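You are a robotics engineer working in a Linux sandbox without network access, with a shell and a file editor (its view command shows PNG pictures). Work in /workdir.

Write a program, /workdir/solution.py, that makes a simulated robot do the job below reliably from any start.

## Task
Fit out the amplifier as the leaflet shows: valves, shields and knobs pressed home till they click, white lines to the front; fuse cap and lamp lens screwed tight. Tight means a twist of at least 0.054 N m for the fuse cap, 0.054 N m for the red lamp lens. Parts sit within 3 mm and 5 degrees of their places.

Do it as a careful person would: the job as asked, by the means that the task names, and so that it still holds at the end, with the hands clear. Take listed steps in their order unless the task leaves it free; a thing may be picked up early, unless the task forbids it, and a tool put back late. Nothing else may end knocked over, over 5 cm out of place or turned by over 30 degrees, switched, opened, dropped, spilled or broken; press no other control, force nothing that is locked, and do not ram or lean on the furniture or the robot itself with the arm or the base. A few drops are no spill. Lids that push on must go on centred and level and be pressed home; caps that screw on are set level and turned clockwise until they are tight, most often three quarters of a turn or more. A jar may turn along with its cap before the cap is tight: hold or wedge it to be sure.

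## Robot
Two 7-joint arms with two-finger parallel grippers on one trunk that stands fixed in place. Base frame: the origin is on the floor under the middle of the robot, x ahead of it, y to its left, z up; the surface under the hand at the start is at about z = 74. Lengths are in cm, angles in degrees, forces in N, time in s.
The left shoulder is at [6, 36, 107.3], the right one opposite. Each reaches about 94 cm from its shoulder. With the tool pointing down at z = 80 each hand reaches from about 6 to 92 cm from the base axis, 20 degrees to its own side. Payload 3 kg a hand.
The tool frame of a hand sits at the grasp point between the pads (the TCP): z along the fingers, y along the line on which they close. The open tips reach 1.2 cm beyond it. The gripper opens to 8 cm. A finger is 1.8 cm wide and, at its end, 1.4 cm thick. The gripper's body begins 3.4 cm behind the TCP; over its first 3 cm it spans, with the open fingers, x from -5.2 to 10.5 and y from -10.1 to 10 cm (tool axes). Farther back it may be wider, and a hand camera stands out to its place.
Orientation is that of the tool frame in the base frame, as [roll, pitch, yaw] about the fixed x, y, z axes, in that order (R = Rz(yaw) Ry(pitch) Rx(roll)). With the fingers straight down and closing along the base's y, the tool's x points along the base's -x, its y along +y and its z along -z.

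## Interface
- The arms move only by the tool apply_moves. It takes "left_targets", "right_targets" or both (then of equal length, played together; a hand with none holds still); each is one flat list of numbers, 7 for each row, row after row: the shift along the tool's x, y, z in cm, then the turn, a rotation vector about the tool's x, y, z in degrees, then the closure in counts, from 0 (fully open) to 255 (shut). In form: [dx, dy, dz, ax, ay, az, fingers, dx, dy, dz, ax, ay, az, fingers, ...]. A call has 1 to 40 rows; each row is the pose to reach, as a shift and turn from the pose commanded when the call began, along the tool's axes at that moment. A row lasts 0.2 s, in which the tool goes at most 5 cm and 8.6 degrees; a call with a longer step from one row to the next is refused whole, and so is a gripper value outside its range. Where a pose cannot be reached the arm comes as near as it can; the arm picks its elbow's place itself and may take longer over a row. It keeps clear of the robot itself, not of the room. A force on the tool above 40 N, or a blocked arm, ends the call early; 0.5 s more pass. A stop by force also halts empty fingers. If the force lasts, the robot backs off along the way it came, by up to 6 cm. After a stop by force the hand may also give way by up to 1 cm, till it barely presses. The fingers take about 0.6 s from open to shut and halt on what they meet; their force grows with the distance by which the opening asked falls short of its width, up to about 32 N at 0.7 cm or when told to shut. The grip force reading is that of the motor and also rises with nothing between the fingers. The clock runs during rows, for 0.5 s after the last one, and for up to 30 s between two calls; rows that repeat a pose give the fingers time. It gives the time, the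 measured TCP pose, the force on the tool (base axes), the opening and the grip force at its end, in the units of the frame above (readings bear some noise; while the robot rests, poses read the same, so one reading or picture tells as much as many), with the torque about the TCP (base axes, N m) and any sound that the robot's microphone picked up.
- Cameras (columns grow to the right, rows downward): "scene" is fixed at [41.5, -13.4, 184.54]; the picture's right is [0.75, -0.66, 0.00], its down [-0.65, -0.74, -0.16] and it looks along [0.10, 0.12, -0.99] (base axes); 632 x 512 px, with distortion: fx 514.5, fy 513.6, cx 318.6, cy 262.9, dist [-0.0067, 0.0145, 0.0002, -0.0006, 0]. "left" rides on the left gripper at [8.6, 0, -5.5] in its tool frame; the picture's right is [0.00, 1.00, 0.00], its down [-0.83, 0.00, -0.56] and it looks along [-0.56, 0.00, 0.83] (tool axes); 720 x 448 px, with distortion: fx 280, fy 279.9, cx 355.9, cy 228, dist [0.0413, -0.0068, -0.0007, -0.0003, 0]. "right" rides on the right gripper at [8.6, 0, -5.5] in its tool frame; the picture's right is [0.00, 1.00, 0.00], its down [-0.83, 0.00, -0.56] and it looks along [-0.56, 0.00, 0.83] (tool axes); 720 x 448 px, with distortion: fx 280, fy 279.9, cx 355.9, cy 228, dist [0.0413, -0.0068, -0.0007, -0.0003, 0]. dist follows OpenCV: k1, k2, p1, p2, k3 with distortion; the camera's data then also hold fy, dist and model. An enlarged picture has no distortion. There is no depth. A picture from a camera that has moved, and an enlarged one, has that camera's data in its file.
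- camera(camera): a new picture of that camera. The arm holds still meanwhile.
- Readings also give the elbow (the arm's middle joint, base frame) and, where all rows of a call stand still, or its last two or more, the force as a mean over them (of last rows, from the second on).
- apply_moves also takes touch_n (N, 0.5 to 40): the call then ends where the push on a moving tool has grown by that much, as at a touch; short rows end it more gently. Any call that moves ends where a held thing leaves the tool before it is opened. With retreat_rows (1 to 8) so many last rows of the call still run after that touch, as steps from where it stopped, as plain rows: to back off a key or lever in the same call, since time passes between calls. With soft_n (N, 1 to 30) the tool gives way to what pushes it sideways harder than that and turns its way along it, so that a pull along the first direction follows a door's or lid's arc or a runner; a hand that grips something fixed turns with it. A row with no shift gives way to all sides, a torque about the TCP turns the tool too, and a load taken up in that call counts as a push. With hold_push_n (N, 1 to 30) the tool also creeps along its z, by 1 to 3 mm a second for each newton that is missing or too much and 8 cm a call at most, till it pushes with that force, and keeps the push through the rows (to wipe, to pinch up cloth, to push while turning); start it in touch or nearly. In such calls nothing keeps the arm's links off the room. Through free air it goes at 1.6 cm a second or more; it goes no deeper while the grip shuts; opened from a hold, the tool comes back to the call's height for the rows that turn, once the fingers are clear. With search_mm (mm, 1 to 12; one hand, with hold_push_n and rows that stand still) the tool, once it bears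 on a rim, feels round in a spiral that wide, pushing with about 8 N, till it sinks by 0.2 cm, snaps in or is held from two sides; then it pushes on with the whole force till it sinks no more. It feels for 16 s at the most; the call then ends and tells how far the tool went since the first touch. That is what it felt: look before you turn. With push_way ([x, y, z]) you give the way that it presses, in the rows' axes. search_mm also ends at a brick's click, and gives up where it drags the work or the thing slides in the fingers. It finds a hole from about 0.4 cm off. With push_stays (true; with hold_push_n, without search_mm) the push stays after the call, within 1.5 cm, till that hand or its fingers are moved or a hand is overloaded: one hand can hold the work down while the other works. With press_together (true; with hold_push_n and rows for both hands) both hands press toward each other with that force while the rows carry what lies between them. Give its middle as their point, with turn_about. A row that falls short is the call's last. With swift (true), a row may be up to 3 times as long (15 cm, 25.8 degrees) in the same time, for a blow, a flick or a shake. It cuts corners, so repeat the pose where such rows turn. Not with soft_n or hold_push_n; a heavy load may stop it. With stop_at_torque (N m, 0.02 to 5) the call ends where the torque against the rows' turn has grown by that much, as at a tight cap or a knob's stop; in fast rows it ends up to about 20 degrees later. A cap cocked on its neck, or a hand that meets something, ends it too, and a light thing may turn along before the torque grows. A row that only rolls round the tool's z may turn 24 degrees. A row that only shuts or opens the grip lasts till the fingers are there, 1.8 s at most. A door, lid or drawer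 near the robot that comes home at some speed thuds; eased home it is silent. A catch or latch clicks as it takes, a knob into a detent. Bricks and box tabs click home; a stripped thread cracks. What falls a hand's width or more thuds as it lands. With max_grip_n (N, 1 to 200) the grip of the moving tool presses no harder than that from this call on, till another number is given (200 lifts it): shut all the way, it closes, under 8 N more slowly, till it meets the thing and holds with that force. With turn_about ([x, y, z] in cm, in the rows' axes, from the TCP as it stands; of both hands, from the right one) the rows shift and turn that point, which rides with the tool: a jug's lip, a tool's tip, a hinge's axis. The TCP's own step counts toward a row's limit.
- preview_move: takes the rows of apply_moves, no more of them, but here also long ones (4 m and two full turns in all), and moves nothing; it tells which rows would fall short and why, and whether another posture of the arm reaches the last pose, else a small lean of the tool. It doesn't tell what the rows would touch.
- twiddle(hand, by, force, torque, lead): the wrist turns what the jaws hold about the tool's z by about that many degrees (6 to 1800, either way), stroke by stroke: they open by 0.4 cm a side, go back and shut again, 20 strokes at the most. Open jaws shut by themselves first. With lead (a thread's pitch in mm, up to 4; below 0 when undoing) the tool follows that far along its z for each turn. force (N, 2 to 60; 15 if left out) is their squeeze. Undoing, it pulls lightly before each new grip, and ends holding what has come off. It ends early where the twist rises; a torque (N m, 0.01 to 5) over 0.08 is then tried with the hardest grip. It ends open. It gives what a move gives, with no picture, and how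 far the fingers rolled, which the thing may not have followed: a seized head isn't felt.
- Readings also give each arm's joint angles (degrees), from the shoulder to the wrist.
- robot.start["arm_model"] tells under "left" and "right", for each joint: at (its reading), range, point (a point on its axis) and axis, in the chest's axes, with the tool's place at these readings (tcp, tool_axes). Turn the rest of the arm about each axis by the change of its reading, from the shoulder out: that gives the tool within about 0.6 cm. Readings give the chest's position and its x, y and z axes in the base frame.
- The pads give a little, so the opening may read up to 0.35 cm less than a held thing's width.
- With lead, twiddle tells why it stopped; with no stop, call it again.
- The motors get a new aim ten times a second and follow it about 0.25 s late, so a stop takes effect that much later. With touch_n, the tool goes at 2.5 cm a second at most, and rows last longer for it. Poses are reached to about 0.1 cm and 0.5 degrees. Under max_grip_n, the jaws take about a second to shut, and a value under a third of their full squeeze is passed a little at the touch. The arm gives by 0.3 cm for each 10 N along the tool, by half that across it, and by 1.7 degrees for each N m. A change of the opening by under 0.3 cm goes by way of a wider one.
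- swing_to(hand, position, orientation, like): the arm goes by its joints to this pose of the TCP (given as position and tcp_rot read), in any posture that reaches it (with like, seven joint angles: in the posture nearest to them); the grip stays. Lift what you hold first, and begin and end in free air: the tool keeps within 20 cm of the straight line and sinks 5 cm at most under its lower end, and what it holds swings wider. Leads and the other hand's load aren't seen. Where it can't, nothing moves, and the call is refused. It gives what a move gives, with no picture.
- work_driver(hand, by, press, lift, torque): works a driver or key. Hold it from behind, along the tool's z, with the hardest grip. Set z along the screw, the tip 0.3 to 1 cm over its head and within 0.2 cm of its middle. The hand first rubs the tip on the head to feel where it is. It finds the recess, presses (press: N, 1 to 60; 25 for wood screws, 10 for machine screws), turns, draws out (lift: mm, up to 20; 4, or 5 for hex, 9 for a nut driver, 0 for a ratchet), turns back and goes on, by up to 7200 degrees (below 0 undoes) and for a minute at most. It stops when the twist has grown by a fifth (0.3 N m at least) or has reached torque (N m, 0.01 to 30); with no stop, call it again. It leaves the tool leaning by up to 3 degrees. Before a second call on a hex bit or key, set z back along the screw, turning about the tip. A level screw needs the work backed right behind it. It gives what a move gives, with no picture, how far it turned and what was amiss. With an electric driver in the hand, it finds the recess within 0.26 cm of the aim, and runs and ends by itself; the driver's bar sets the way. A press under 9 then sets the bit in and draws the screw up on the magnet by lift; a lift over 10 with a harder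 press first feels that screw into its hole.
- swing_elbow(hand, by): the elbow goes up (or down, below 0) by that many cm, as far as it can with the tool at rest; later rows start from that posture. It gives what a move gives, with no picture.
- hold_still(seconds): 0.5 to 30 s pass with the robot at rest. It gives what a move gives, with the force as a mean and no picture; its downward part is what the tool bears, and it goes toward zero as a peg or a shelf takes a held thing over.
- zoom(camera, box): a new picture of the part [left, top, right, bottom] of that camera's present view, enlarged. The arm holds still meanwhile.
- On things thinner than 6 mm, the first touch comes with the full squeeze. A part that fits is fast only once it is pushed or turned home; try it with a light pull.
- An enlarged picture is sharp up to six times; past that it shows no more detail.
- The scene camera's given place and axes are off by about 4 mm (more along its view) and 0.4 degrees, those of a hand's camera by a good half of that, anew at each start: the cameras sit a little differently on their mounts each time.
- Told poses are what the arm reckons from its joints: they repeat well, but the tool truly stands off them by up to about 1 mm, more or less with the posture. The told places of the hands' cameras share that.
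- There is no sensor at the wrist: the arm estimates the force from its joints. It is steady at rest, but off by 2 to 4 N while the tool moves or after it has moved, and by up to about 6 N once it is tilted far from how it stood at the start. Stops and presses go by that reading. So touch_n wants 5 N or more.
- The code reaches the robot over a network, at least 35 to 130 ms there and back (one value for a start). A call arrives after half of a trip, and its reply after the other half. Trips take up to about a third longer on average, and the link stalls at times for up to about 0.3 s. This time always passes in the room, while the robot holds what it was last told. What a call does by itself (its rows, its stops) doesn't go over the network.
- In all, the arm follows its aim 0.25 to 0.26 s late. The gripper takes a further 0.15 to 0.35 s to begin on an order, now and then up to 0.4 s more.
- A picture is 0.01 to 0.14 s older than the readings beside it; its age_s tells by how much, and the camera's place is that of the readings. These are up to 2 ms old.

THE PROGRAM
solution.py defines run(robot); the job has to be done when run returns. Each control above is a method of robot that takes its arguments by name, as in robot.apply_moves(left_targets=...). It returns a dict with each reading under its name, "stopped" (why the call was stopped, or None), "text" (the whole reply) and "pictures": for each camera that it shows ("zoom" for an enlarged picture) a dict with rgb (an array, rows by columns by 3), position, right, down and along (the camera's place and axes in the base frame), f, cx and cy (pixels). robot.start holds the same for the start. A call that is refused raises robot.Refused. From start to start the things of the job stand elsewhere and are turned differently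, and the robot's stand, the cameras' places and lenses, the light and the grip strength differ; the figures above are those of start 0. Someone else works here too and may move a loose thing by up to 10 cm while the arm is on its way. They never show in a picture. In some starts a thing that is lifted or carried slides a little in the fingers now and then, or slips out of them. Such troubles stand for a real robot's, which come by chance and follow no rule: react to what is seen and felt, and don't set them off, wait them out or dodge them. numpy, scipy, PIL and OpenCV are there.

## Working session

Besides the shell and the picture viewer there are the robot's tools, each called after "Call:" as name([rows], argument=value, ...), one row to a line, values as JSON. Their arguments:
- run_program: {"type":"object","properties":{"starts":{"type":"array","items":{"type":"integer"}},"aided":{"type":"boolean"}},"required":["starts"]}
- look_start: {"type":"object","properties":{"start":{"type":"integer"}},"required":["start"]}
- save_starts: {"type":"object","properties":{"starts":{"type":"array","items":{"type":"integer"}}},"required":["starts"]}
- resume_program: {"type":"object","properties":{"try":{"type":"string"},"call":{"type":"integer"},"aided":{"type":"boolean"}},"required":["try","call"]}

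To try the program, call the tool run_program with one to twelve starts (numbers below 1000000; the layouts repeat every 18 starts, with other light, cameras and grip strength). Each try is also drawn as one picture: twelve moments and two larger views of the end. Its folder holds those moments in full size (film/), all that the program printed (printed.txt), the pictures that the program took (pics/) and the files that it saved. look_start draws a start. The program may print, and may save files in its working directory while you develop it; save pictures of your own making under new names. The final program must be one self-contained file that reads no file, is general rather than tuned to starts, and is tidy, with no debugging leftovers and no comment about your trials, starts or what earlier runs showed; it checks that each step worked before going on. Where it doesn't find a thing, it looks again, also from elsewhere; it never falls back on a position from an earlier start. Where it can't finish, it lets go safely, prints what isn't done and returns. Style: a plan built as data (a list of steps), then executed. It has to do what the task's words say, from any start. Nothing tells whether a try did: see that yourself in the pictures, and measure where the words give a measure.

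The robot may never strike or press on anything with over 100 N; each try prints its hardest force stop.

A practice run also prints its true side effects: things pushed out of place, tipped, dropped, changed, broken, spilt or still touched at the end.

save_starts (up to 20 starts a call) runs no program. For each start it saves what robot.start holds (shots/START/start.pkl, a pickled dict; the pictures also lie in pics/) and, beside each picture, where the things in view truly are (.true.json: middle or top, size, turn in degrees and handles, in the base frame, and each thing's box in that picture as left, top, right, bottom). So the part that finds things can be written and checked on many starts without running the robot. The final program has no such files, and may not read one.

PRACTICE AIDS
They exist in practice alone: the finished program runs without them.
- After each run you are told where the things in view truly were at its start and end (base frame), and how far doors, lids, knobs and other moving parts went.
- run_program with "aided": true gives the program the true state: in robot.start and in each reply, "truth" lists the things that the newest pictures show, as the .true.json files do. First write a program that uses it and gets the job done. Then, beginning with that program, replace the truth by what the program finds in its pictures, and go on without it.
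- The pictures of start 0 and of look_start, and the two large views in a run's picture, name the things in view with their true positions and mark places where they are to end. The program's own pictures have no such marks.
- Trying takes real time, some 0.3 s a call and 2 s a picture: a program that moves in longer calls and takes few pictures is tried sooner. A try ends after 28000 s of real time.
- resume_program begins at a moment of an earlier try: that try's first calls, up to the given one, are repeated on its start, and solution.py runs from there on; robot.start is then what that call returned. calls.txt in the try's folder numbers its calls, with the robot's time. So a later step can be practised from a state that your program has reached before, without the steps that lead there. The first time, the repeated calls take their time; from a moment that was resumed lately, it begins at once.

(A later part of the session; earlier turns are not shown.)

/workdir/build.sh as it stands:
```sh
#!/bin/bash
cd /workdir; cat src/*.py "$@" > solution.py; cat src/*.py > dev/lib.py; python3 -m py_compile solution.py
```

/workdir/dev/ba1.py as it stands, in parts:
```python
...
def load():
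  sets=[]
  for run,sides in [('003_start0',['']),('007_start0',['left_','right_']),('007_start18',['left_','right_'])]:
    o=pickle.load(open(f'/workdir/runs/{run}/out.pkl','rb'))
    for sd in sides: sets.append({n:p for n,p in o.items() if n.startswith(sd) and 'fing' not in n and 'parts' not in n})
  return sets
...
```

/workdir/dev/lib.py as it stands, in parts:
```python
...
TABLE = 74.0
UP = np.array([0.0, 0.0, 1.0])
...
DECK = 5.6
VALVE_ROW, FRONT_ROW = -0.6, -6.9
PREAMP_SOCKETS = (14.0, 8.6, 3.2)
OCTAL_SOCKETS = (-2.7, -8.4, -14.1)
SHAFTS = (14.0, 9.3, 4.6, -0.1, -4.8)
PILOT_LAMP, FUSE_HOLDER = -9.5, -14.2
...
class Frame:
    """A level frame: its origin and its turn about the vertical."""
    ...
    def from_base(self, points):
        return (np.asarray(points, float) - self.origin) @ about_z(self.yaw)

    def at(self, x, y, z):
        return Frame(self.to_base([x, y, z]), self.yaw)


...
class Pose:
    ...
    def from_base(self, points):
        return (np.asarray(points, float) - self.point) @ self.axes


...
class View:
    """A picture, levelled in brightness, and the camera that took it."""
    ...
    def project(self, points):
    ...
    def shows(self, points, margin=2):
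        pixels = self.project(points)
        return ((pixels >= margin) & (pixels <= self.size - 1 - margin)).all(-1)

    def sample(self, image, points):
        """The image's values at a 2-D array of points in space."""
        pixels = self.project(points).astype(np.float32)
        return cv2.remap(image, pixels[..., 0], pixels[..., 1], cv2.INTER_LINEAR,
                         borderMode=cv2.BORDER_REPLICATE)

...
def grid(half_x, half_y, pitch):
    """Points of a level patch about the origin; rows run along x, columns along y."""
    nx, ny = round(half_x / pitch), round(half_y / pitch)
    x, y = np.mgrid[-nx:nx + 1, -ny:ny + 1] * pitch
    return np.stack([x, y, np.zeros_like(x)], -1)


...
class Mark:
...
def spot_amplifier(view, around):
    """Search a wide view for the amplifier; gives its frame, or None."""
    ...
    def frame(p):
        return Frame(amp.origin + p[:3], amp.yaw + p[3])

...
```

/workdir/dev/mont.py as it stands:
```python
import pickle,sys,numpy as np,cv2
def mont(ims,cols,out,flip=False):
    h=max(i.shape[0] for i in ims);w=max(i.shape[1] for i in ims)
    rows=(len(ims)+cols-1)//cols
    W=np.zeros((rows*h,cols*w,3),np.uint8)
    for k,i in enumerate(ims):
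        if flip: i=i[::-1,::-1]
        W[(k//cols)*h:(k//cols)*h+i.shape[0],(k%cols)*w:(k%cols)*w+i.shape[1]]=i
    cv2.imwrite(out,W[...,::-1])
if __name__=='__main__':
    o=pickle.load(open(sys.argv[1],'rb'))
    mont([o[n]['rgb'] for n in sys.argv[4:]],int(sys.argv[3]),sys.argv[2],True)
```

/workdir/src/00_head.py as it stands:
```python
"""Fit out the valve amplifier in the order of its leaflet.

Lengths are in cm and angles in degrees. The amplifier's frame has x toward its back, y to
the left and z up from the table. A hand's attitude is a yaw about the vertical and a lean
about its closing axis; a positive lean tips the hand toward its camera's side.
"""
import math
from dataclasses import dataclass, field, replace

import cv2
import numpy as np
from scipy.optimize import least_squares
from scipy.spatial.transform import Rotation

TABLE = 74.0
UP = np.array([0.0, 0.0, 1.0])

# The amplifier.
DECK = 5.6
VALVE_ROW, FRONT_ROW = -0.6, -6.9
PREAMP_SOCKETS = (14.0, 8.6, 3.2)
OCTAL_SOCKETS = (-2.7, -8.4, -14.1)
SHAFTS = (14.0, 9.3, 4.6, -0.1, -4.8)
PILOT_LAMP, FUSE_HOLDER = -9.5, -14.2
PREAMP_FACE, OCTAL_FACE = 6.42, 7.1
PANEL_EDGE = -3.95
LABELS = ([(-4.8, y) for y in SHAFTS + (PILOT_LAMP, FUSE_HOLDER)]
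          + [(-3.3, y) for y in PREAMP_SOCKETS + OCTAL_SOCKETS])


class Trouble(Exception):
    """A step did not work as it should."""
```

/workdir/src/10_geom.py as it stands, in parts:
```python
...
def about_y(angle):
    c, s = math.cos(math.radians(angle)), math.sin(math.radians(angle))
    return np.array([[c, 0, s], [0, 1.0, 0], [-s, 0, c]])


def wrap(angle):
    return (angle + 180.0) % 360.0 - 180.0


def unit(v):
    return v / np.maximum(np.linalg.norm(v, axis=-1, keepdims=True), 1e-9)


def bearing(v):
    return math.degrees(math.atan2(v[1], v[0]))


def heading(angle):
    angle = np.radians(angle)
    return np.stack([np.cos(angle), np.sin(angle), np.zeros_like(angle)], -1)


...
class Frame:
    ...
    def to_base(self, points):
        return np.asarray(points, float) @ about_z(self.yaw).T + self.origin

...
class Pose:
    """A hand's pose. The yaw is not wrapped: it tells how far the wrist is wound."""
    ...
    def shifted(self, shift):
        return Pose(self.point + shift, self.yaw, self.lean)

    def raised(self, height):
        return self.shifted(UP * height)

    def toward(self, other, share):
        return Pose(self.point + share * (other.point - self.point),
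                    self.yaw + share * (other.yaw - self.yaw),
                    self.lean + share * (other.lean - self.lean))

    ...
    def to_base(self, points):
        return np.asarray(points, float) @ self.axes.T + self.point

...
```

View /workdir/v/a.png

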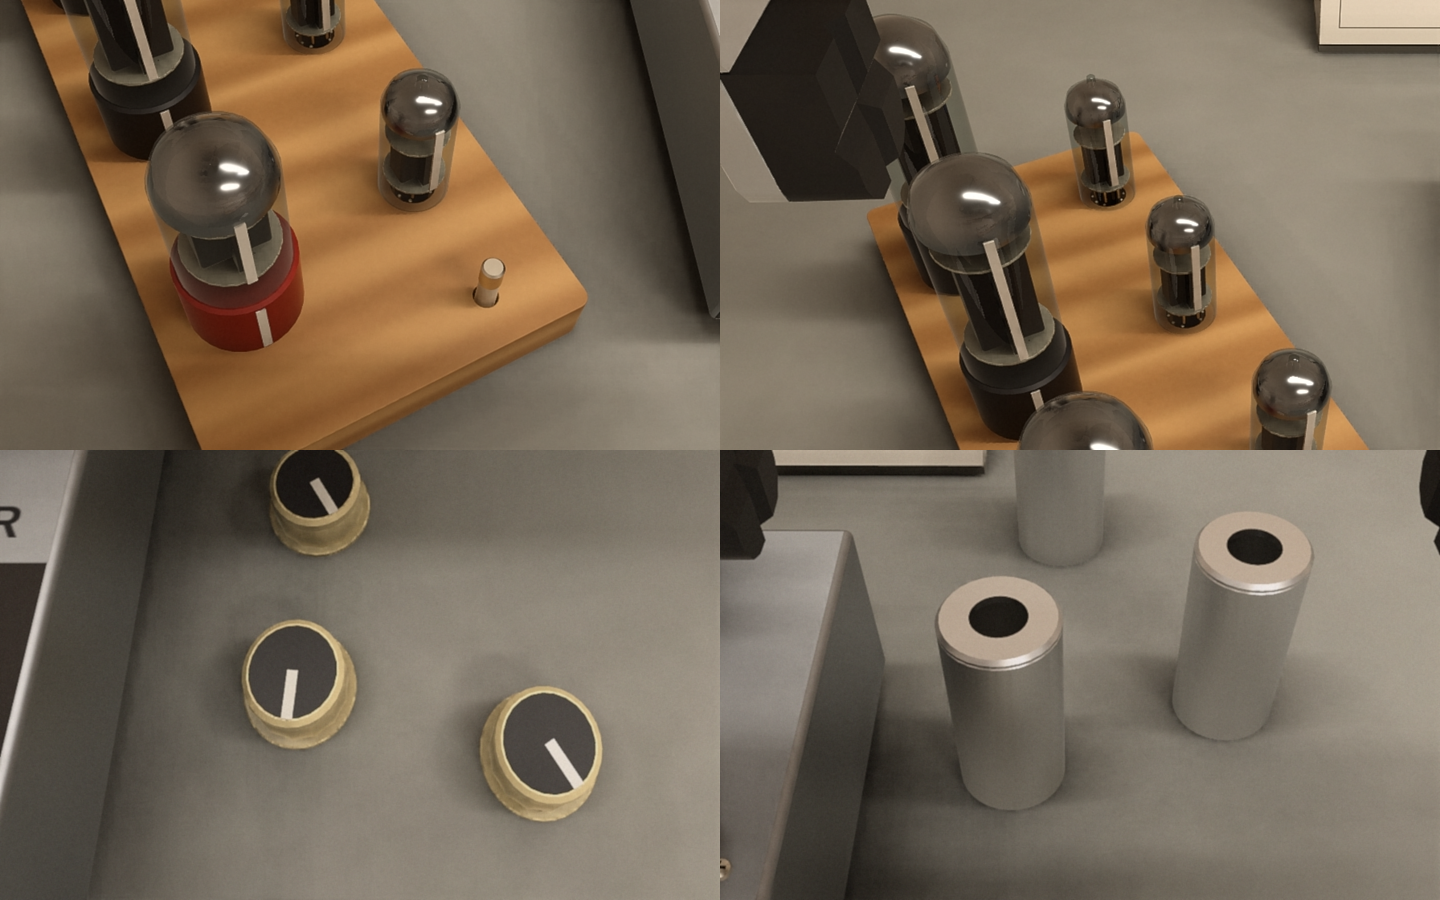

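```bash
cd /workdir && cat > src/05_kinds.py <<'EOF'


@dataclass(frozen=True)
class Kind:
    """A sort of part. Heights on it are above its foot, those of its foot above the table."""
    name: str
    radius: float
    height: float
    tips: float             # where the fingertips end on it
    keyed: bool             # whether it has a white line
    mouth: float            # its foot as it meets its place
    home: float             # its foot once it is fitted


PREAMP = Kind("preamp valve", 1.05, 5.3, 2.4, True, 7.1, 5.7)
SHIELD = Kind("shield", 1.45, 5.8, 3.7, False, 11.0, 5.7)
POWER = Kind("power valve", 1.5, 10.2, 6.8, True, 7.1, 5.7)
RECTIFIER = Kind("rectifier", 1.5, 8.6, 5.2, True, 7.1, 5.7)
FUSE = Kind("fuse", 0.3, 3.2, 1.9, False, 7.8, 5.0)
CAP = Kind("fuse cap", 0.9, 2.0, 0.5, False, 8.2, 7.1)
LENS = Kind("lamp lens", 0.85, 2.0, 0.25, False, 7.4, 6.0)
KNOB = Kind("knob", 1.0, 1.6, 0.25, True, 7.0, 6.0)
EOF
cat > src/27_room.py <<'EOF'


# ---------------------------------------------------------------- what stands on the table

RACK_TOP = 1.8
RACK_PLACES = ([(PREAMP, a, 0.0, 1.1) for a in (0.0, 7.0, 14.0)]
               + [(POWER, a, 6.0, 0.4) for a in (5.8, 12.8)]
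               + [(RECTIFIER, -1.2, 6.0, 0.4), (FUSE, -4.2, 0.0, 0.3)])
RACK_MIDDLE, RACK_HALF = (5.8, 3.2), (11.8, 5.6)

# Middle of the top (x, y, z), half length, half width and corner radius.
AMP_SOLIDS = ([((0, 0, DECK), 9.4, 16.8, 0), ((6.6, 0, 10.3), 0, 0, 1.75),
               ((6.5, 8.5, 11.0), 1.3, 3.3, 0), ((6.5, 8.5, 10.4), 2.5, 2.5, 0),
               ((6.5, -9.5, 12.0), 1.3, 4.2, 0), ((6.5, -9.5, 11.3), 2.5, 3.3, 0),
               ((FRONT_ROW, PILOT_LAMP, 7.4), 0, 0, 0.55),
               ((FRONT_ROW, FUSE_HOLDER, 7.8), 0, 0, 0.6), ((FRONT_ROW, FUSE_HOLDER, 7.1), 0, 0, 0.9)]
              + [((VALVE_ROW, y, 7.1), 0, 0, 1.5) for y in PREAMP_SOCKETS + OCTAL_SOCKETS]
              + [((FRONT_ROW, y, 7.0), 0, 0, 0.3) for y in SHAFTS])
AMPLE_ROOM = 1.5


@dataclass(eq=False)
class Part:
    """A part, its foot and its turn; at a turn of 0 its white line faces the robot."""
    kind: Kind
    foot: np.ndarray
    turn: float = 0.0
    fitted: bool = False

    @property
    def top(self):
        return self.foot + UP * self.kind.height


@dataclass(frozen=True)
class Solid:
    """An upright block with rounded corners; its frame lies in the middle of its top."""
    frame: Frame
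    half_x: float
    half_y: float
    radius: float

    def distance(self, points):
        local = self.frame.from_base(points)
        over = np.abs(local[..., :2]) - (self.half_x, self.half_y)
        side = np.linalg.norm(np.maximum(over, 0), axis=-1) + np.minimum(over.max(-1), 0) - self.radius
        outside = np.hypot(np.maximum(side, 0), np.maximum(local[..., 2], 0))
        return outside + np.minimum(np.maximum(side, local[..., 2]), 0)


@dataclass
class Room:
    amp: Frame = None
    rack: Frame = None
    leaflet: Frame = None
    parts: list = field(default_factory=list)
    clutter: list = field(default_factory=list)

    def solids(self, without=None):
        solids = [Solid(self.amp.at(*top), *plan) for top, *plan in AMP_SOLIDS]
        solids += [Solid(Frame(part.top), 0, 0, part.kind.radius)
                   for part in self.parts if part is not without]
        if self.rack:
            solids.append(Solid(self.rack.at(*RACK_MIDDLE, RACK_TOP), *RACK_HALF, 0))
        if self.leaflet:
            solids += [Solid(self.leaflet.at(10 + 0.5 * (z - 2), 0, z), 10, 21.2, 0)
                       for z in (2, 4, 6, 9, 12, 16, 20, 24, 28)]
        return solids + self.clutter


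def clearance(centres, radii, solids):
    """For each row of balls, the least room that is left to the table and to the solids."""
    room = np.minimum(centres[..., 2] - radii - TABLE, AMPLE_ROOM)
    low = centres[..., 2] - radii - AMPLE_ROOM
    for solid in solids:
        x, y, top = solid.frame.origin
        span = math.hypot(solid.half_x, solid.half_y) + solid.radius + AMPLE_ROOM + radii
        near = (low < top) & (np.abs(centres[..., 0] - x) < span) & (np.abs(centres[..., 1] - y) < span)
        rows, columns = np.nonzero(near)
        room[near] = np.minimum(room[near], solid.distance(centres[near]) - radii[columns])
    return room.min(-1)
EOF
python3 - <<'EOF'
import pickle
d=pickle.load(open('/workdir/survey/0.pkl','rb'))
print(d.keys()); 
for t in d['truth']: print(t)
EOF
```

```text
dict_keys(['L0', 'R0', 'R1', 'R2', 'R3', 'L1', 'S', 'truth'])
{'name': 'fuse', 'centre': [56.8, 22.5, 75.9], 'size': [0.6, 0.6, 3.2], 'yaw': -63.0, 'tilt': 0, 'foot_top_z': [74.3, 77.5]}
{'name': 'small preamp valve', 'centre': [60.6, 24.4, 77.7], 'size': [2.1, 2.1, 5.3], 'yaw': -63.0, 'tilt': 0, 'foot_top_z': [75.1, 80.4]}
{'name': 'valve shield', 'centre': [82.2, -23.1, 76.9], 'size': [2.9, 2.9, 5.8], 'yaw': -94.0, 'tilt': 0, 'foot_top_z': [74.0, 79.8]}
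{'name': 'small preamp valve', 'centre': [66.8, 27.6, 77.7], 'size': [2.1, 2.1, 5.3], 'yaw': -63.0, 'tilt': 0, 'foot_top_z': [75.1, 80.4]}
{'name': 'valve shield', 'centre': [72.0, -21.9, 76.9], 'size': [2.9, 2.9, 5.8], 'yaw': -81.0, 'tilt': 0, 'foot_top_z': [74.0, 79.8]}
{'name': 'small preamp valve', 'centre': [73.0, 30.8, 77.7], 'size': [2.1, 2.1, 5.3], 'yaw': -63.0, 'tilt': 0, 'foot_top_z': [75.1, 80.4]}
{'name': 'valve shield', 'centre': [74.5, -28.1, 76.9], 'size': [2.9, 2.9, 5.8], 'yaw': -112.0, 'tilt': 0, 'foot_top_z': [74.0, 79.8]}
{'name': 'black power valve', 'centre': [63.0, 32.4, 79.5], 'size': [3.3, 3.3, 10.2], 'yaw': -63.0, 'tilt': 0, 'foot_top_z': [74.4, 84.6]}
{'name': 'black power valve', 'centre': [69.3, 35.6, 79.5], 'size': [3.3, 3.3, 10.2], 'yaw': -63.0, 'tilt': 0, 'foot_top_z': [74.4, 84.6]}
{'name': 'red rectifier valve', 'centre': [56.8, 29.2, 78.7], 'size': [3.3, 3.3, 8.6], 'yaw': -63.0, 'tilt': 0, 'foot_top_z': [74.4, 83.0]}
{'name': 'cream knob', 'centre': [61.3, -21.5, 74.8], 'size': [2.0, 2.0, 1.6], 'yaw': -93.0, 'tilt': 0, 'foot_top_z': [74.0, 75.6]}
{'name': 'cream knob', 'centre': [45.7, -24.3, 74.8], 'size': [2.0, 2.0, 1.6], 'yaw': 25.0, 'tilt': 0, 'foot_top_z': [74.0, 75.6]}
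{'name': 'cream knob', 'centre': [51.9, -25.1, 74.8], 'size': [2.0, 2.0, 1.6], 'yaw': -71.0, 'tilt': 0, 'foot_top_z': [74.0, 75.6]}
{'name': 'cream knob', 'centre': [60.0, -26.4, 74.8], 'size': [2.0, 2.0, 1.6], 'yaw': -57.0, 'tilt': 0, 'foot_top_z': [74.0, 75.6]}
{'name': 'cream knob', 'centre': [65.3, -21.7, 74.8], 'size': [2.0, 2.0, 1.6], 'yaw': -58.0, 'tilt': 0, 'foot_top_z': [74.0, 75.6]}
{'name': 'fuse cap', 'centre': [92.6, -26.7, 75.0], 'size': [1.8, 1.8, 2.0], 'yaw': -88.0, 'tilt': 0, 'foot_top_z': [74.0, 76.0]}
{'name': 'red lamp lens', 'centre': [78.2, -12.0, 75.0], 'size': [1.7, 1.7, 2.0], 'yaw': -75.0, 'tilt': 0, 'foot_top_z': [74.0, 76.0]}
```

```bash
cd /workdir && cat dev/e4.py; python3 -c "
import pickle,sys,cv2,numpy as np
sys.path.insert(0,'dev')
from mont import mont
d=pickle.load(open('survey/11.pkl','rb'))
ims=[d[k]['rgb'][::-1,::-1].copy() for k in ['L0','L1','R0','R1','R2','R3']]
mont(ims,2,'v/a.png')
"
```

```text
def run(robot):
    st={'last':robot.start}
    L=Arm(robot,'left',st);Rr=Arm(robot,'right',st)
    out={};truth={}
    def cam(name,arm,c=None):
        st['last']=robot.hold_still(seconds=0.5)
        r=robot.camera(camera=c or arm.side)
        for t in r['truth']: truth[(t['name'],tuple(t['centre']))]=t
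        pic=dict(r['pictures'][c or arm.side]); pic['tcp']=arm.p; pic['R']=arm.R; out[name]=pic; return pic
    L.goto([55,35,110],ry(15)@DOWN)
    cam('L0',L)
    Rr.goto([58,-25,106],ry(20)@DOWN); cam('R0',Rr)
    Rr.goto([78,-30,106],ry(10)@DOWN); cam('R1',Rr)
    Rr.goto([80,-18,106],rz(90)@ry(10)@DOWN); cam('R2',Rr)
    Rr.goto([62,-5,104],ry(20)@DOWN); cam('R3',Rr)
    Rr.goto([45,-45,110],DOWN)
    L.goto([64,5,104],ry(20)@DOWN); cam('L1',L)
    L.goto([45,45,110],DOWN)
    cam('S',L,'scene')
    out['truth']=list(truth.values())
    pickle.dump(out,open('out.pkl','wb'))
```

View /workdir/v/a.png

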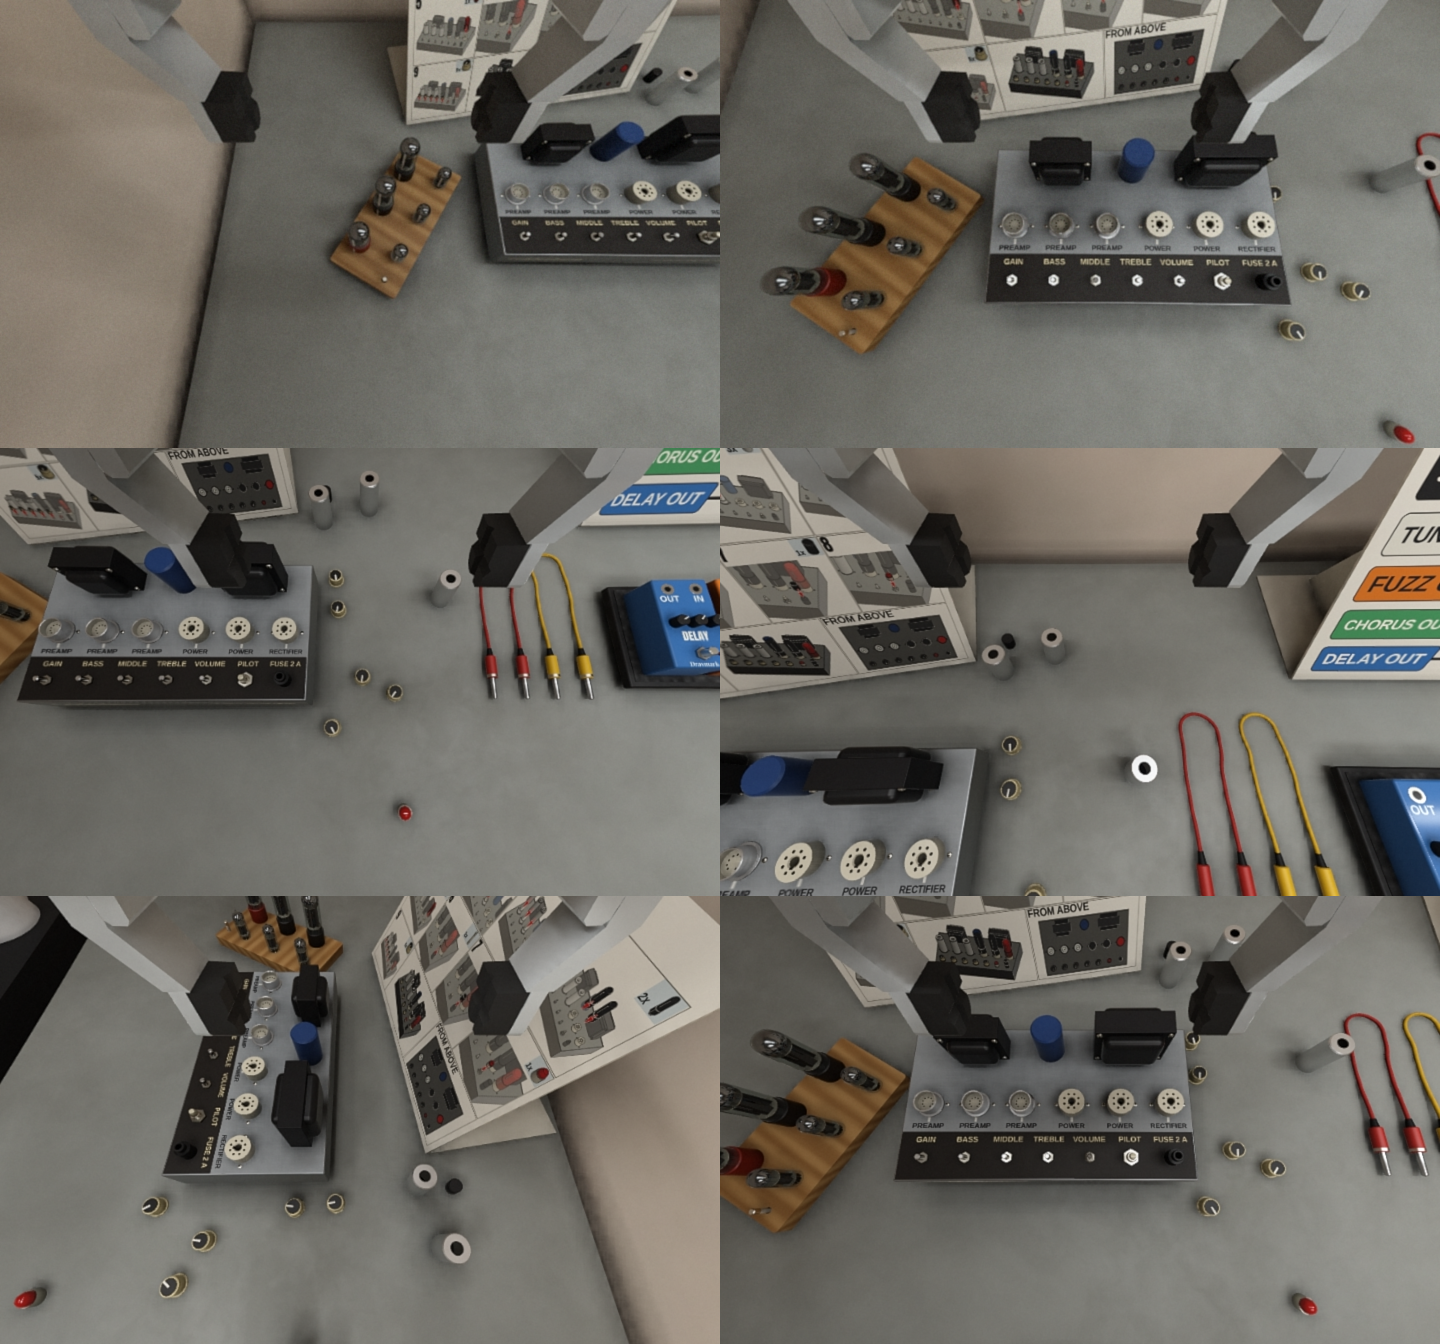

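```bash
cd /workdir && ./build.sh && cat > dev/t1.py <<'EOF'
import pickle,sys
sys.path.insert(0,'/workdir/dev')
from lib import *
from mont import mont
ims=[]
for n in map(int,sys.argv[1:]):
    d=pickle.load(open(f'/workdir/survey/{n}.pkl','rb'))
    P=grid(34,58,0.2)+[72,0,74.2]
    S=[]
    for k in ['L0','L1','R0','R1','R2','R3']:
        v=View(d[k]); px=v.project(P)
        ok=v.shows(P)&~((px[...,1]>300)&(np.abs(px[...,0]-356)>92)&(np.abs(px[...,0]-356)<175+(px[...,1]-300)*1.1))
        s=v.sample(v.rgb,P); s/=np.median(s[ok&(P[...,0]<85)],0); s[~ok]=np.nan; S.append(s)
    m=np.nan_to_num(np.nanmedian(S,0))
    ims.append(np.clip(m*110,0,255).astype(np.uint8)[::-1,::-1])
mont(ims,2,'/workdir/v/a.png')
EOF
python3 -W ignore dev/t1.py 0 5 6 11 13 17
```

```text
(no output)
```

View /workdir/v/a.png

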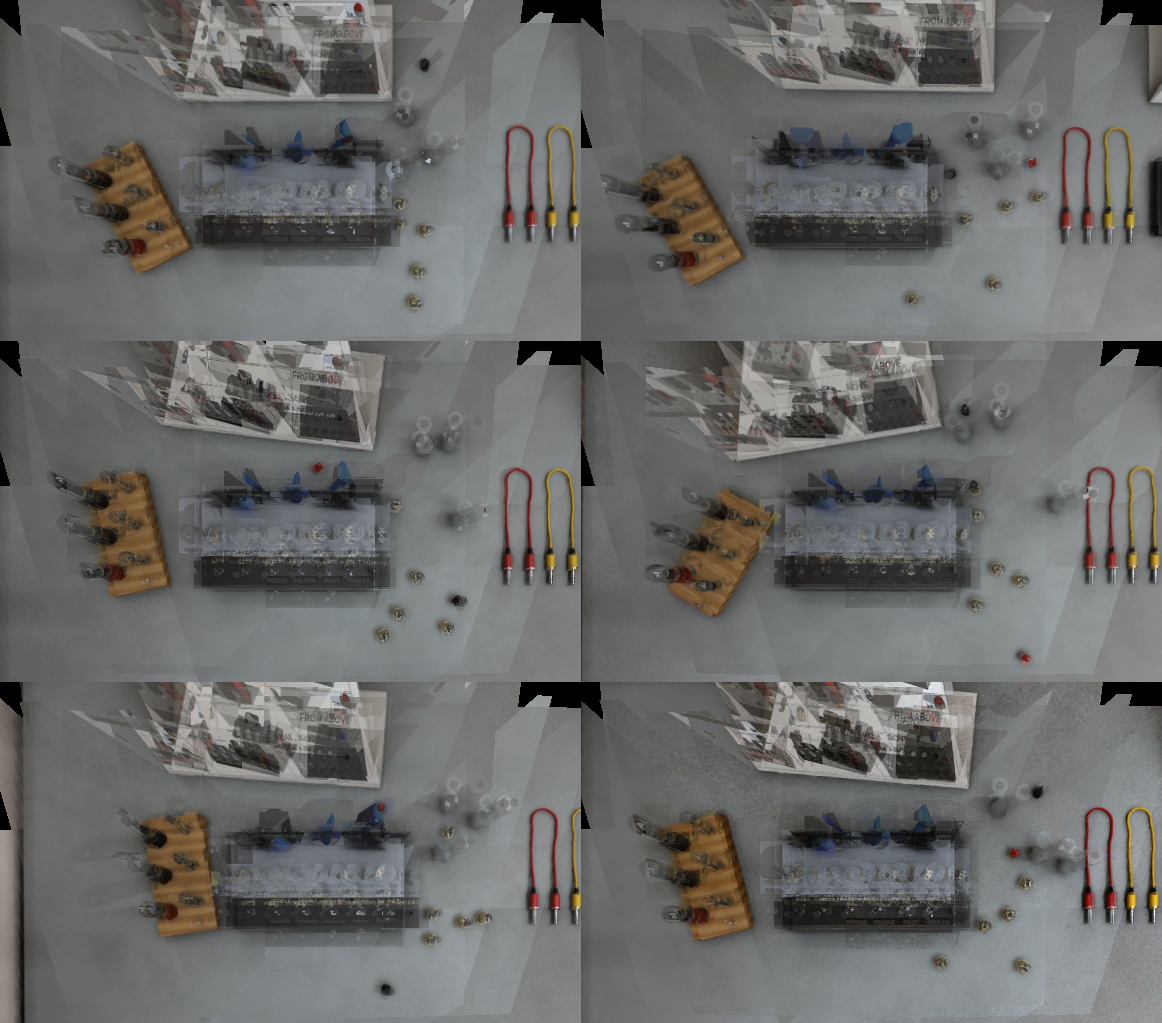

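```bash
cd /workdir && cat > src/30_arm.py <<'EOF'


# ---------------------------------------------------------------- the arms

CAMERA = np.array([8.6, 0.0, -5.5])
FULL_GAP = 8.0
FULL_SQUEEZE = 200
ARM_SPAN = 71.9
WRIST_BACK, WRIST_ASIDE = 20.7, 8.8


def shell(low, high, pitch, radius):
    """Balls (x, y, z, radius) on the faces of a box."""
    lines = [np.linspace(a, b, math.ceil((b - a) / pitch) + 1) for a, b in zip(low, high)]
    points = np.stack(np.meshgrid(*lines), -1).reshape(-1, 3)
    points = points[(np.isclose(points, low) | np.isclose(points, high)).any(1)]
    return np.c_[points, np.full(len(points), radius)]


def hand_balls(gap):
    """The hand's shape in tool axes, with the fingers this far apart."""
    finger = shell((-0.9, 0, -3.4), (0.9, 1.45, 1.2), 0.66, 0.0)
    finger[:, 1] = gap / 2 + finger[:, 1] * np.interp(finger[:, 2], (-2.3, -0.5), (1.76, 1.0))
    finger[:, 3] = np.interp(finger[:, 2], (-0.5, 1.2), (0.2, 0.0))
    camera = shell((0, -1.3, -2.3), (2.8, 1.3, 0), 1.0, 0.3)
    camera[:, :3] = camera[:, :3] @ about_y(-34).T + (7.15, 0, -6.45)
    stalk = np.linspace((2.8, 0, -9.3, 1.1), (8.0, 0, -7.4, 1.1), 6)
    wrist = [(0, 0, z, 5.2) for z in (-13.5, -16.5, -20.0)]
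    sides = [(0, y, z, 2.9) for y in np.linspace(-7.6, 7.6, 9) for z in (-7.0, -9.5)]
    return np.vstack([finger, finger * (1, -1, 1, 1), camera, stalk, wrist, sides,
                      shell((-1.9, -10.1, -5.6), (1.9, 10.1, -3.4), 1.1, 0.3),
                      shell((-5.2, -1.6, -8.15), (-2.95, 1.6, -4.45), 1.2, 0.3)])


def load_balls(kind, grip):
    """A held part's shape about the grasp point, in base axes."""
    return np.array([(*(way[:2] * kind.radius), -grip, 0.0) for way in heading(np.arange(0.0, 360, 30))])


class Arm:
    """One arm with its gripper and its camera."""

    def __init__(self, robot, side, readings):
        self.robot, self.side, self.readings = robot, side, readings
        self.sign = 1.0 if side == "left" else -1.0
        self.shoulder = np.array([6.0, 36.0 * self.sign, 107.3])
        self.parking = Pose(np.array([42.0, 44.0 * self.sign, 104.0]))
        self.mount = np.zeros(6)
        self.amp = None
        self.opening = FULL_GAP
        self.aim = Pose(np.zeros(3))
        self.resync()

    def read(self, name):
        return np.array(self.readings[f"{self.side}_{name}"], float)

    @property
    def axes(self):
        return Rotation.from_euler("xyz", self.read("tcp_rot"), degrees=True).as_matrix()

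    @property
    def pose(self):
        axes = self.axes
        yaw = self.aim.yaw + wrap(bearing(axes[:, 1]) - 90 - self.aim.yaw)
        return Pose(self.read("position"), yaw, math.degrees(math.atan2(-axes[2, 0], -axes[2, 2])))

    @property
    def gap(self):
        return float(self.read("finger_gap"))

    @property
    def force(self):
        return self.read("ft_force")

    def wrist(self, pose):
        """The middle of the wrist at a pose, and the way from the tool's axis to it."""
        along = pose.axes[:, 2]
        behind = pose.point - WRIST_BACK * along
        back = self.shoulder - behind
        aside = unit(back - (back @ along) * along)
        return behind + WRIST_ASIDE * aside, aside

    def slack(self, pose):
        """How much farther the arm could stretch at a pose; negative if it can't get there."""
        wrist, aside = self.wrist(pose)
        rough = pose.yaw - bearing(wrist - self.shoulder)
        wound = rough + wrap(bearing(aside @ pose.axes) - rough)
        if not -190 < self.sign * wound < 100:
            return -10.0
        span = float(np.linalg.norm(wrist - self.shoulder))
        return min(ARM_SPAN - span, span - 26.0)

    def room_at(self, poses, gap, solids, load=np.zeros((0, 4))):
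        """For each pose, the least room about the hand, its load and the forearm."""
        hand, centres = hand_balls(gap), []
        for pose in poses:
            wrist, aside = self.wrist(pose)
            across = 7.0 * np.cross(aside, pose.axes[:, 2])
            forearm = [wrist + far * unit(self.shoulder - wrist) + side * across
                       for far in (0, 9) for side in (-1, 0, 1)]
            centres.append(np.vstack([pose.to_base(hand[:, :3]), pose.point + load[:, :3], forearm]))
        return clearance(np.array(centres), np.r_[hand[:, 3], load[:, 3], [6.0] * 6], solids)

    def send(self, poses, **options):
        """Play poses, one a row, and note where the hand is told to be afterwards."""
        closure = 255.0 * (1 - self.opening / FULL_GAP)
        rows = []
        for pose in poses:
            turn = Rotation.from_matrix(self.aim_axes.T @ pose.axes).as_rotvec(degrees=True)
            rows += [*((pose.point - self.aim.point) @ self.aim_axes), *turn, closure]
        reply = self.robot.apply_moves(**{f"{self.side}_targets": [float(v) for v in rows]},
                                       **options)
        self.readings.update(reply)
        self.aim, self.aim_axes = poses[-1], poses[-1].axes
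        if "out of reach" in reply["text"]:
            reply["stopped"] = reply["stopped"] or "out of reach"
        if reply["stopped"]:
            self.resync()
        return reply

    def resync(self):
        self.aim, self.aim_axes = self.pose, self.axes

    def glide(self, *goals, pace=3.0, **options):
        """Go through poses in straight lines, easing into and out of each."""
        poses, start = [], self.aim
        for goal in goals:
            turn = math.hypot(goal.yaw - start.yaw, goal.lean - start.lean)
            length = np.linalg.norm(goal.point - start.point)
            count = max(1, math.ceil(1.5 * max(length / pace, turn / 7.5)))
            shares = np.arange(1, count + 1) / count
            poses += [start.toward(goal, s * s * (3 - 2 * s)) for s in shares]
            start = goal
        for first in range(0, len(poses), 40):
            reply = self.send(poses[first:first + 40], **options)
            if reply["stopped"]:
                break
        return reply

    def move(self, *goals, pace=3.0):
        """Glide through free air, and make sure that the hand got there."""
        stopped = self.glide(*goals, pace=pace)["stopped"]
        self.resync()
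        if stopped or np.linalg.norm(self.aim.point - goals[-1].point) > 1.5:
            raise Trouble(f"the {self.side} hand was held up ({stopped})")

    def settle(self, goal, within=0.03):
        """Correct the hand's pose till it reads as the goal."""
        for _ in range(4):
            self.rest()
            self.resync()
            turn = Rotation.from_matrix(self.axes.T @ goal.axes).magnitude()
            if np.abs(goal.point - self.aim.point).max() < within and math.degrees(turn) < 0.3:
                return
            self.glide(goal)

    def route(self, goal, solids, load=np.zeros((0, 4))):
        """Corners of a free way to a pose: up, across and down."""
        start = self.aim
        gap = max(self.gap, self.opening)
        for height in (10.0, 14.0, 18.0, 22.0, 27.0, 32.0):
            for inward in (0.0, 7.0, 15.0):
                level = max(TABLE + height, min(start.point[2], goal.point[2]))
                ends = [pose.raised(max(level - pose.point[2], 0.0)) for pose in (start, goal)]
                drawn = [pose.shifted(inward * unit((self.shoulder - pose.point) * (1, 1, 0)))
                         if np.linalg.norm(self.wrist(pose)[0] - self.shoulder) > 55 else pose
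                         for pose in ends]
                corners = [ends[0], *drawn, ends[1]]
                poses = [a.toward(b, share) for a, b, count in zip(corners, corners[1:], (6, 48, 6))
                         for share in np.linspace(0, 1, count)]
                if (min(map(self.slack, poses)) > 0.3
                        and self.room_at(poses, gap, solids, load).min() >= AMPLE_ROOM):
                    return corners + [goal]
        raise Trouble(f"the {self.side} hand has no free way")

    def set_fingers(self, opening, squeeze=FULL_SQUEEZE):
        self.opening = float(np.clip(opening, 0.0, FULL_GAP))
        return self.send([self.aim], max_grip_n=squeeze)

    def rest(self, seconds=0.5):
        reply = self.robot.hold_still(seconds=seconds)
        self.readings.update(reply)
        return reply

    def look(self, at=None, radius=3.0):
        """A picture from the hand, enlarged to a ball about a point if one is given."""
        if at is None:
            self.whole = View(self.robot.camera(camera=self.side)["pictures"][self.side], self.mount)
            self.whole_pose = self.pose
            return self.whole
        point = self.whole_pose.to_base(self.pose.from_base(at))
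        size = self.whole.size
        depth = max((point - self.whole.eye) @ self.whole.axes[:, 2], 1.0)
        half = size / size[1] * np.clip(radius * self.whole.focal[0] / depth, size[1] / 12, size[1] / 2.4)
        middle = np.clip(self.whole.project(point), half, size - half)
        box = [int(v) for v in (*(middle - half), *(middle + half))]
        return View(self.robot.zoom(camera=self.side, box=box)["pictures"]["zoom"], self.mount)
EOF
cat > src/40_grasp.py <<'EOF'


# ---------------------------------------------------------------- choosing grasps

YAW_STEP = 7.5
YAWS = np.arange(-240.0, 241.0, YAW_STEP)
LEANS = np.arange(-45.0, 46.0, 5.0)
FINGER_PLAY = 0.9


def grip_height(kind, lean):
    """The grasp point's height above a part's foot."""
    return kind.tips + 1.2 * math.cos(math.radians(lean)) + 0.9 * abs(math.sin(math.radians(lean)))


def grasp(kind, foot, yaw, lean):
    return Pose(foot + UP * grip_height(kind, lean), yaw, lean)


def open_gap(kind):
    return 2 * kind.radius + FINGER_PLAY


def ease(arm, kind, foot, solids, turn=0.0):
    """For each yaw and lean, how easily the arm holds a part there: up to 1, below 0 not at all."""
    poses = [grasp(kind, foot, yaw + turn, lean) for yaw in YAWS for lean in LEANS]
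    marks = np.array([min(arm.slack(pose) - 1.2, 5.0) / 5.0 for pose in poses])
    reached = np.flatnonzero(marks > 0)
    if len(reached):
        room = arm.room_at([poses[i] for i in reached], open_gap(kind), solids)
        marks[reached] = np.minimum(marks[reached], (room - 0.15) / 0.7)
    return marks.reshape(len(YAWS), len(LEANS))


def merit(first, second):
    """How good a grasp is that has these eases at its two ends; 0 if it can't be."""
    least = np.minimum(first, second)
    worth = 1 + np.sqrt(np.maximum(least, 0)) + 0.15 * (first + second) - 0.011 * np.abs(LEANS)
    return np.where(least > 0, worth, 0.0)


def easiest(marks):
    """For each lean, the index of the easiest yaw; of equals, the least wound one."""
    return np.argmax(marks - 0.0004 * np.abs(YAWS)[:, None], 0)


def best_transfer(arm, part, goal, here, there):
    """The merit and the two poses of the best way to bring a part to a goal in one grasp."""
    columns = np.arange(len(LEANS))
    if part.kind.keyed:
        first = second = easiest(merit(here, there))
    else:
        first, second = easiest(here), easiest(there)
    merits = merit(here[first, columns], there[second, columns])
    j = np.argmax(merits)
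    return (merits[j], grasp(part.kind, part.foot, YAWS[first[j]] + part.turn, LEANS[j]),
            grasp(part.kind, goal.origin, YAWS[second[j]] + goal.yaw, LEANS[j]))
EOF
python3 - <<'EOF'
import re
s=open('/workdir/src/10_geom.py').read()
s=s.replace("    @property\n    def axes(self):","    @cached_property\n    def axes(self):")
open('/workdir/src/10_geom.py','w').write(s)
s=open('/workdir/src/00_head.py').read()
s=s.replace("from dataclasses import dataclass, field, replace\n","from dataclasses import dataclass, field, replace\nfrom functools import cached_property\n")
open('/workdir/src/00_head.py','w').write(s)
s=open('/workdir/src/27_room.py').read()
s=s.replace("""    room = np.minimum(centres[..., 2] - radii - TABLE, AMPLE_ROOM)
""","""    room = np.minimum(centres[..., 2] - radii - TABLE, AMPLE_ROOM)
""")
open('/workdir/src/27_room.py','w').write(s)
EOF
```

```text
(no output)
```

```bash
cd /workdir && python3 - <<'EOF'
s=open('/workdir/src/30_arm.py').read()
s=s.replace('''    """The hand's shape in tool axes, with the fingers this far apart."""
    finger = shell((-0.9, 0, -3.4), (0.9, 1.45, 1.2), 0.66, 0.0)
''','''    """The hand's shape in tool axes, without the fingers' very ends, which may go near the floor."""
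    finger = shell((-0.9, 0, -3.4), (0.9, 1.45, 0.5), 0.75, 0.1)
''')
s=s.replace("""    finger[:, 3] = np.interp(finger[:, 2], (-0.5, 1.2), (0.2, 0.0))
""","")
s=s.replace('''    def slack(self, pose):''','''    def wind(self, pose):
        """The same pose with the yaw by which the wrist gets there."""
        middle = bearing(self.wrist(pose)[0] - self.shoulder) - 45.0 * self.sign
        return replace(pose, yaw=middle + wrap(pose.yaw - middle))

    def slack(self, pose):''')
open('/workdir/src/30_arm.py','w').write(s)
EOF
cat > src/40_grasp.py <<'EOF'


# ---------------------------------------------------------------- choosing grasps

YAW_STEP = 5.0
YAWS = np.arange(-180.0, 180.0, YAW_STEP)
LEANS = np.arange(-45.0, 46.0, 5.0)
FINGER_PLAY = 0.9


def grip_height(kind, lean):
    """The grasp point's height above a part's foot."""
    return kind.tips + 1.2 * math.cos(math.radians(lean)) + 0.9 * abs(math.sin(math.radians(lean)))


def grasp(arm, kind, place, yaw, lean):
    """The pose that holds a part whose foot and turn are those of a frame."""
    return arm.wind(Pose(place.origin + UP * grip_height(kind, lean), place.yaw + yaw, lean))


def open_gap(kind):
    return 2 * kind.radius + FINGER_PLAY


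def ease(arm, kind, place, solids):
    """For each yaw and lean, how easily the arm holds a part there: up to 1, below 0 not at all."""
    poses = [grasp(arm, kind, place, yaw, lean) for yaw in YAWS for lean in LEANS]
    marks = np.array([min(arm.slack(pose) - 1.2, 5.0) / 5.0 for pose in poses])
    reached = np.flatnonzero(marks > 0)
    if len(reached):
        room = arm.room_at([poses[i] for i in reached], open_gap(kind), solids)
        marks[reached] = np.minimum(marks[reached], (room - 0.1) / 0.7)
    return marks.reshape(len(YAWS), len(LEANS))


def merit(first, second):
    """How good a grasp is that has these eases at its two ends; 0 if it can't be."""
    least = np.minimum(first, second)
    worth = 1 + np.sqrt(np.maximum(least, 0)) + 0.15 * (first + second) - 0.011 * np.abs(LEANS)
    return np.where(least > 0, worth, 0.0)


def easiest(marks):
    """For each lean, the index of the easiest yaw; of equals, the one that faces the front."""
    return np.argmax(marks - 0.0004 * np.abs(YAWS)[:, None], 0)


def best_transfer(arm, kind, source, goal, here, there):
    """The merit and the two poses of the best way to bring a part to a goal in one grasp."""
    columns = np.arange(len(LEANS))
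    if kind.keyed:
        first = second = easiest(merit(here, there))
    else:
        first, second = easiest(here), easiest(there)
    merits = merit(here[first, columns], there[second, columns])
    j = np.argmax(merits)
    return (merits[j], grasp(arm, kind, source, YAWS[first[j]], LEANS[j]),
            grasp(arm, kind, goal, YAWS[second[j]], LEANS[j]))
EOF
./build.sh
cat > dev/mkworld.py <<'EOF'
# rough world description of the 18 layouts for offline planner tests
import pickle,sys,warnings
warnings.simplefilter('ignore')
sys.path.insert(0,'/workdir/dev')
from lib import *
W={}
for n in range(18):
    d=pickle.load(open(f'/workdir/survey/{n}.pkl','rb'))
    amp=spot_amplifier(View(d['R3']),(66,0))
    def stack(P):
        S=[]
        for k in ['L0','L1','R0','R1','R2','R3']:
            v=View(d[k]); px=v.project(P)
            ok=v.shows(P)&~((px[...,1]>300)&(np.abs(px[...,0]-356)>92)&(np.abs(px[...,0]-356)<175+(px[...,1]-300)*1.1))
            s=v.sample(v.rgb,P); s/=np.median(s[ok&(P[...,0]<85)],0); s[~ok]=np.nan; S.append(s)
        return np.array(S)
    P=grid(34,58,0.2)+[72,0,75.5]; S=stack(P)
    red=np.nan_to_num((S[...,0]-S[...,1])/(S.sum(-1)+.2))>0.22
    sc=sum(cv2.dilate(cv2.blur(r.astype(np.float32),(5,5))-2*cv2.blur(r.astype(np.float32),(19,19)),np.ones((5,5))).clip(0) for r in red[2:5])
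    sc[(P[...,1]>5)|(P[...,1]<-42)|(P[...,0]>93)]=0
    i=np.unravel_index(sc.argmax(),sc.shape); lens=P[i]
    P=grid(34,58,0.2)+[72,0,74.2]; m=np.nan_to_num(np.nanmedian(stack(P),0)).mean(-1)
    best=(0,)
    for yaw in np.arange(-30,31,1.):
        Q=Frame(np.array([88,4,0.]),yaw).to_base(grid(12,36,.2)); im=cv2.remap(m,((Q[...,1]+58)/.2).astype('f'),((Q[...,0]-38)/.2).astype('f'),1)
        e=np.clip(im[5:]-np.maximum(im[:-5],.9),0,.4); e=cv2.blur(e,(208,3),borderType=0); j=np.unravel_index(e.argmax(),e.shape)
        if e[j]>best[0]: best=(e[j],Q[j[0]+2,j[1]][:2],yaw)
    T={}
    for t in d['truth']:
        if not any(np.hypot(*(np.array(t['centre'][:2])-o[:2]))<.5 for o in T.get(t['name'],[])): T.setdefault(t['name'],[]).append([*t['centre'][:2],t['foot_top_z'][0],wrap(t['yaw']+90)])
    print(n,amp.origin.round(1),'lens',lens[:2].round(1),T.get('red lamp lens'),'leaf',round(best[0],2),best[1].round(1),best[2],[len(v) for v in T.values()])
    T.setdefault('red lamp lens',[[*lens[:2],74,0]])
    W[n]=dict(amp=(amp.origin,amp.yaw),leaf=(np.r_[best[1],74],best[2]),T=T)
pickle.dump(W,open('/workdir/dev/world.pkl','wb'))
EOF
python3 dev/mkworld.py
```

```text
0 [66.  -1.3 74. ] lens [ 78.  -12.6] [[78.2, -12.0, 74.0, 15.0]] leaf 0.36 [86.   0.8] 0.0 [1, 3, 3, 2, 1, 5, 1, 1]
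1 [66.  -0.9 74. ] lens [ 64.2 -21.6] None leaf 0.39 [84.2 -6.5] 2.0 [1, 3, 3, 2, 1, 5, 1]
2 [66.   4.1 74. ] lens [ 69.6 -26.2] None leaf 0.38 [82.8 -6.8] 2.0 [1, 3, 3, 2, 1, 5, 1]
3 [70.7  3.8 74. ] lens [ 79.6 -21.4] None leaf 0.38 [92.7 -1.1] -1.0 [1, 3, 3, 2, 1, 5, 1]
4 [70.8 -5.9 74. ] lens [ 53.2 -23.8] None leaf 0.36 [ 87.9 -11.3] 5.0 [1, 3, 3, 2, 1, 5, 1]
5 [65.8  3.8 74. ] lens [ 73.2 -32.2] None leaf 0.38 [87.9 -3.4] -1.0 [1, 3, 3, 2, 1, 5, 1]
6 [65.7 -1.  74. ] lens [80.  -6.4] None leaf 0.37 [86.6  4.4] -7.0 [1, 3, 3, 2, 1, 5, 1]
7 [65.9 -1.  74. ] lens [ 70.2 -37.2] None leaf 0.38 [86.5 -4.7] -3.0 [1, 3, 3, 2, 1, 5, 1]
8 [66.   8.8 74. ] lens [ 83.8 -15.4] None leaf 0.36 [88.6  5.2] -2.0 [1, 3, 3, 2, 1, 5, 1]
9 [65.8  8.9 74. ] lens [ 61.4 -33.6] None leaf 0.38 [84.   3.1] -2.0 [1, 3, 3, 2, 1, 5, 1]
10 [70.8  3.9 74. ] lens [ 80.  -24.2] None leaf 0.36 [89.5 -0.1] -2.0 [1, 3, 3, 2, 1, 5, 1]
11 [66. -1. 74.] lens [91.4 -9.2] None leaf 0.39 [85.3  6.8] 9.0 [1, 3, 3, 2, 1, 5, 1]
12 [65.8  8.9 74. ] lens [ 68.8 -12.6] None leaf 0.34 [83.   6.7] 4.0 [1, 3, 3, 2, 1, 5, 1]
13 [65.8 -6.1 74. ] lens [ 80.6 -18.8] None leaf 0.38 [86.3  3.3] -4.0 [1, 3, 3, 2, 1, 5, 1]
14 [65.8 -0.8 74. ] lens [ 90.4 -11.2] None leaf 0.36 [85.2  5.1] 7.0 [1, 3, 3, 2, 1, 5, 1]
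15 [66.1 -6.  74. ] lens [ 47.2 -26.6] None leaf 0.39 [84.  -2.5] 13.0 [1, 3, 3, 2, 1, 5, 1]
16 [66.2 -1.  74. ] lens [ 72.8 -28.2] None leaf 0.35 [ 87.9 -11.2] 2.0 [1, 3, 3, 2, 1, 5, 1]
17 [66.  -0.8 74. ] lens [ 71.4 -28.8] None leaf 0.4 [86.4  1.7] -5.0 [1, 3, 3, 2, 1, 5, 1]
```

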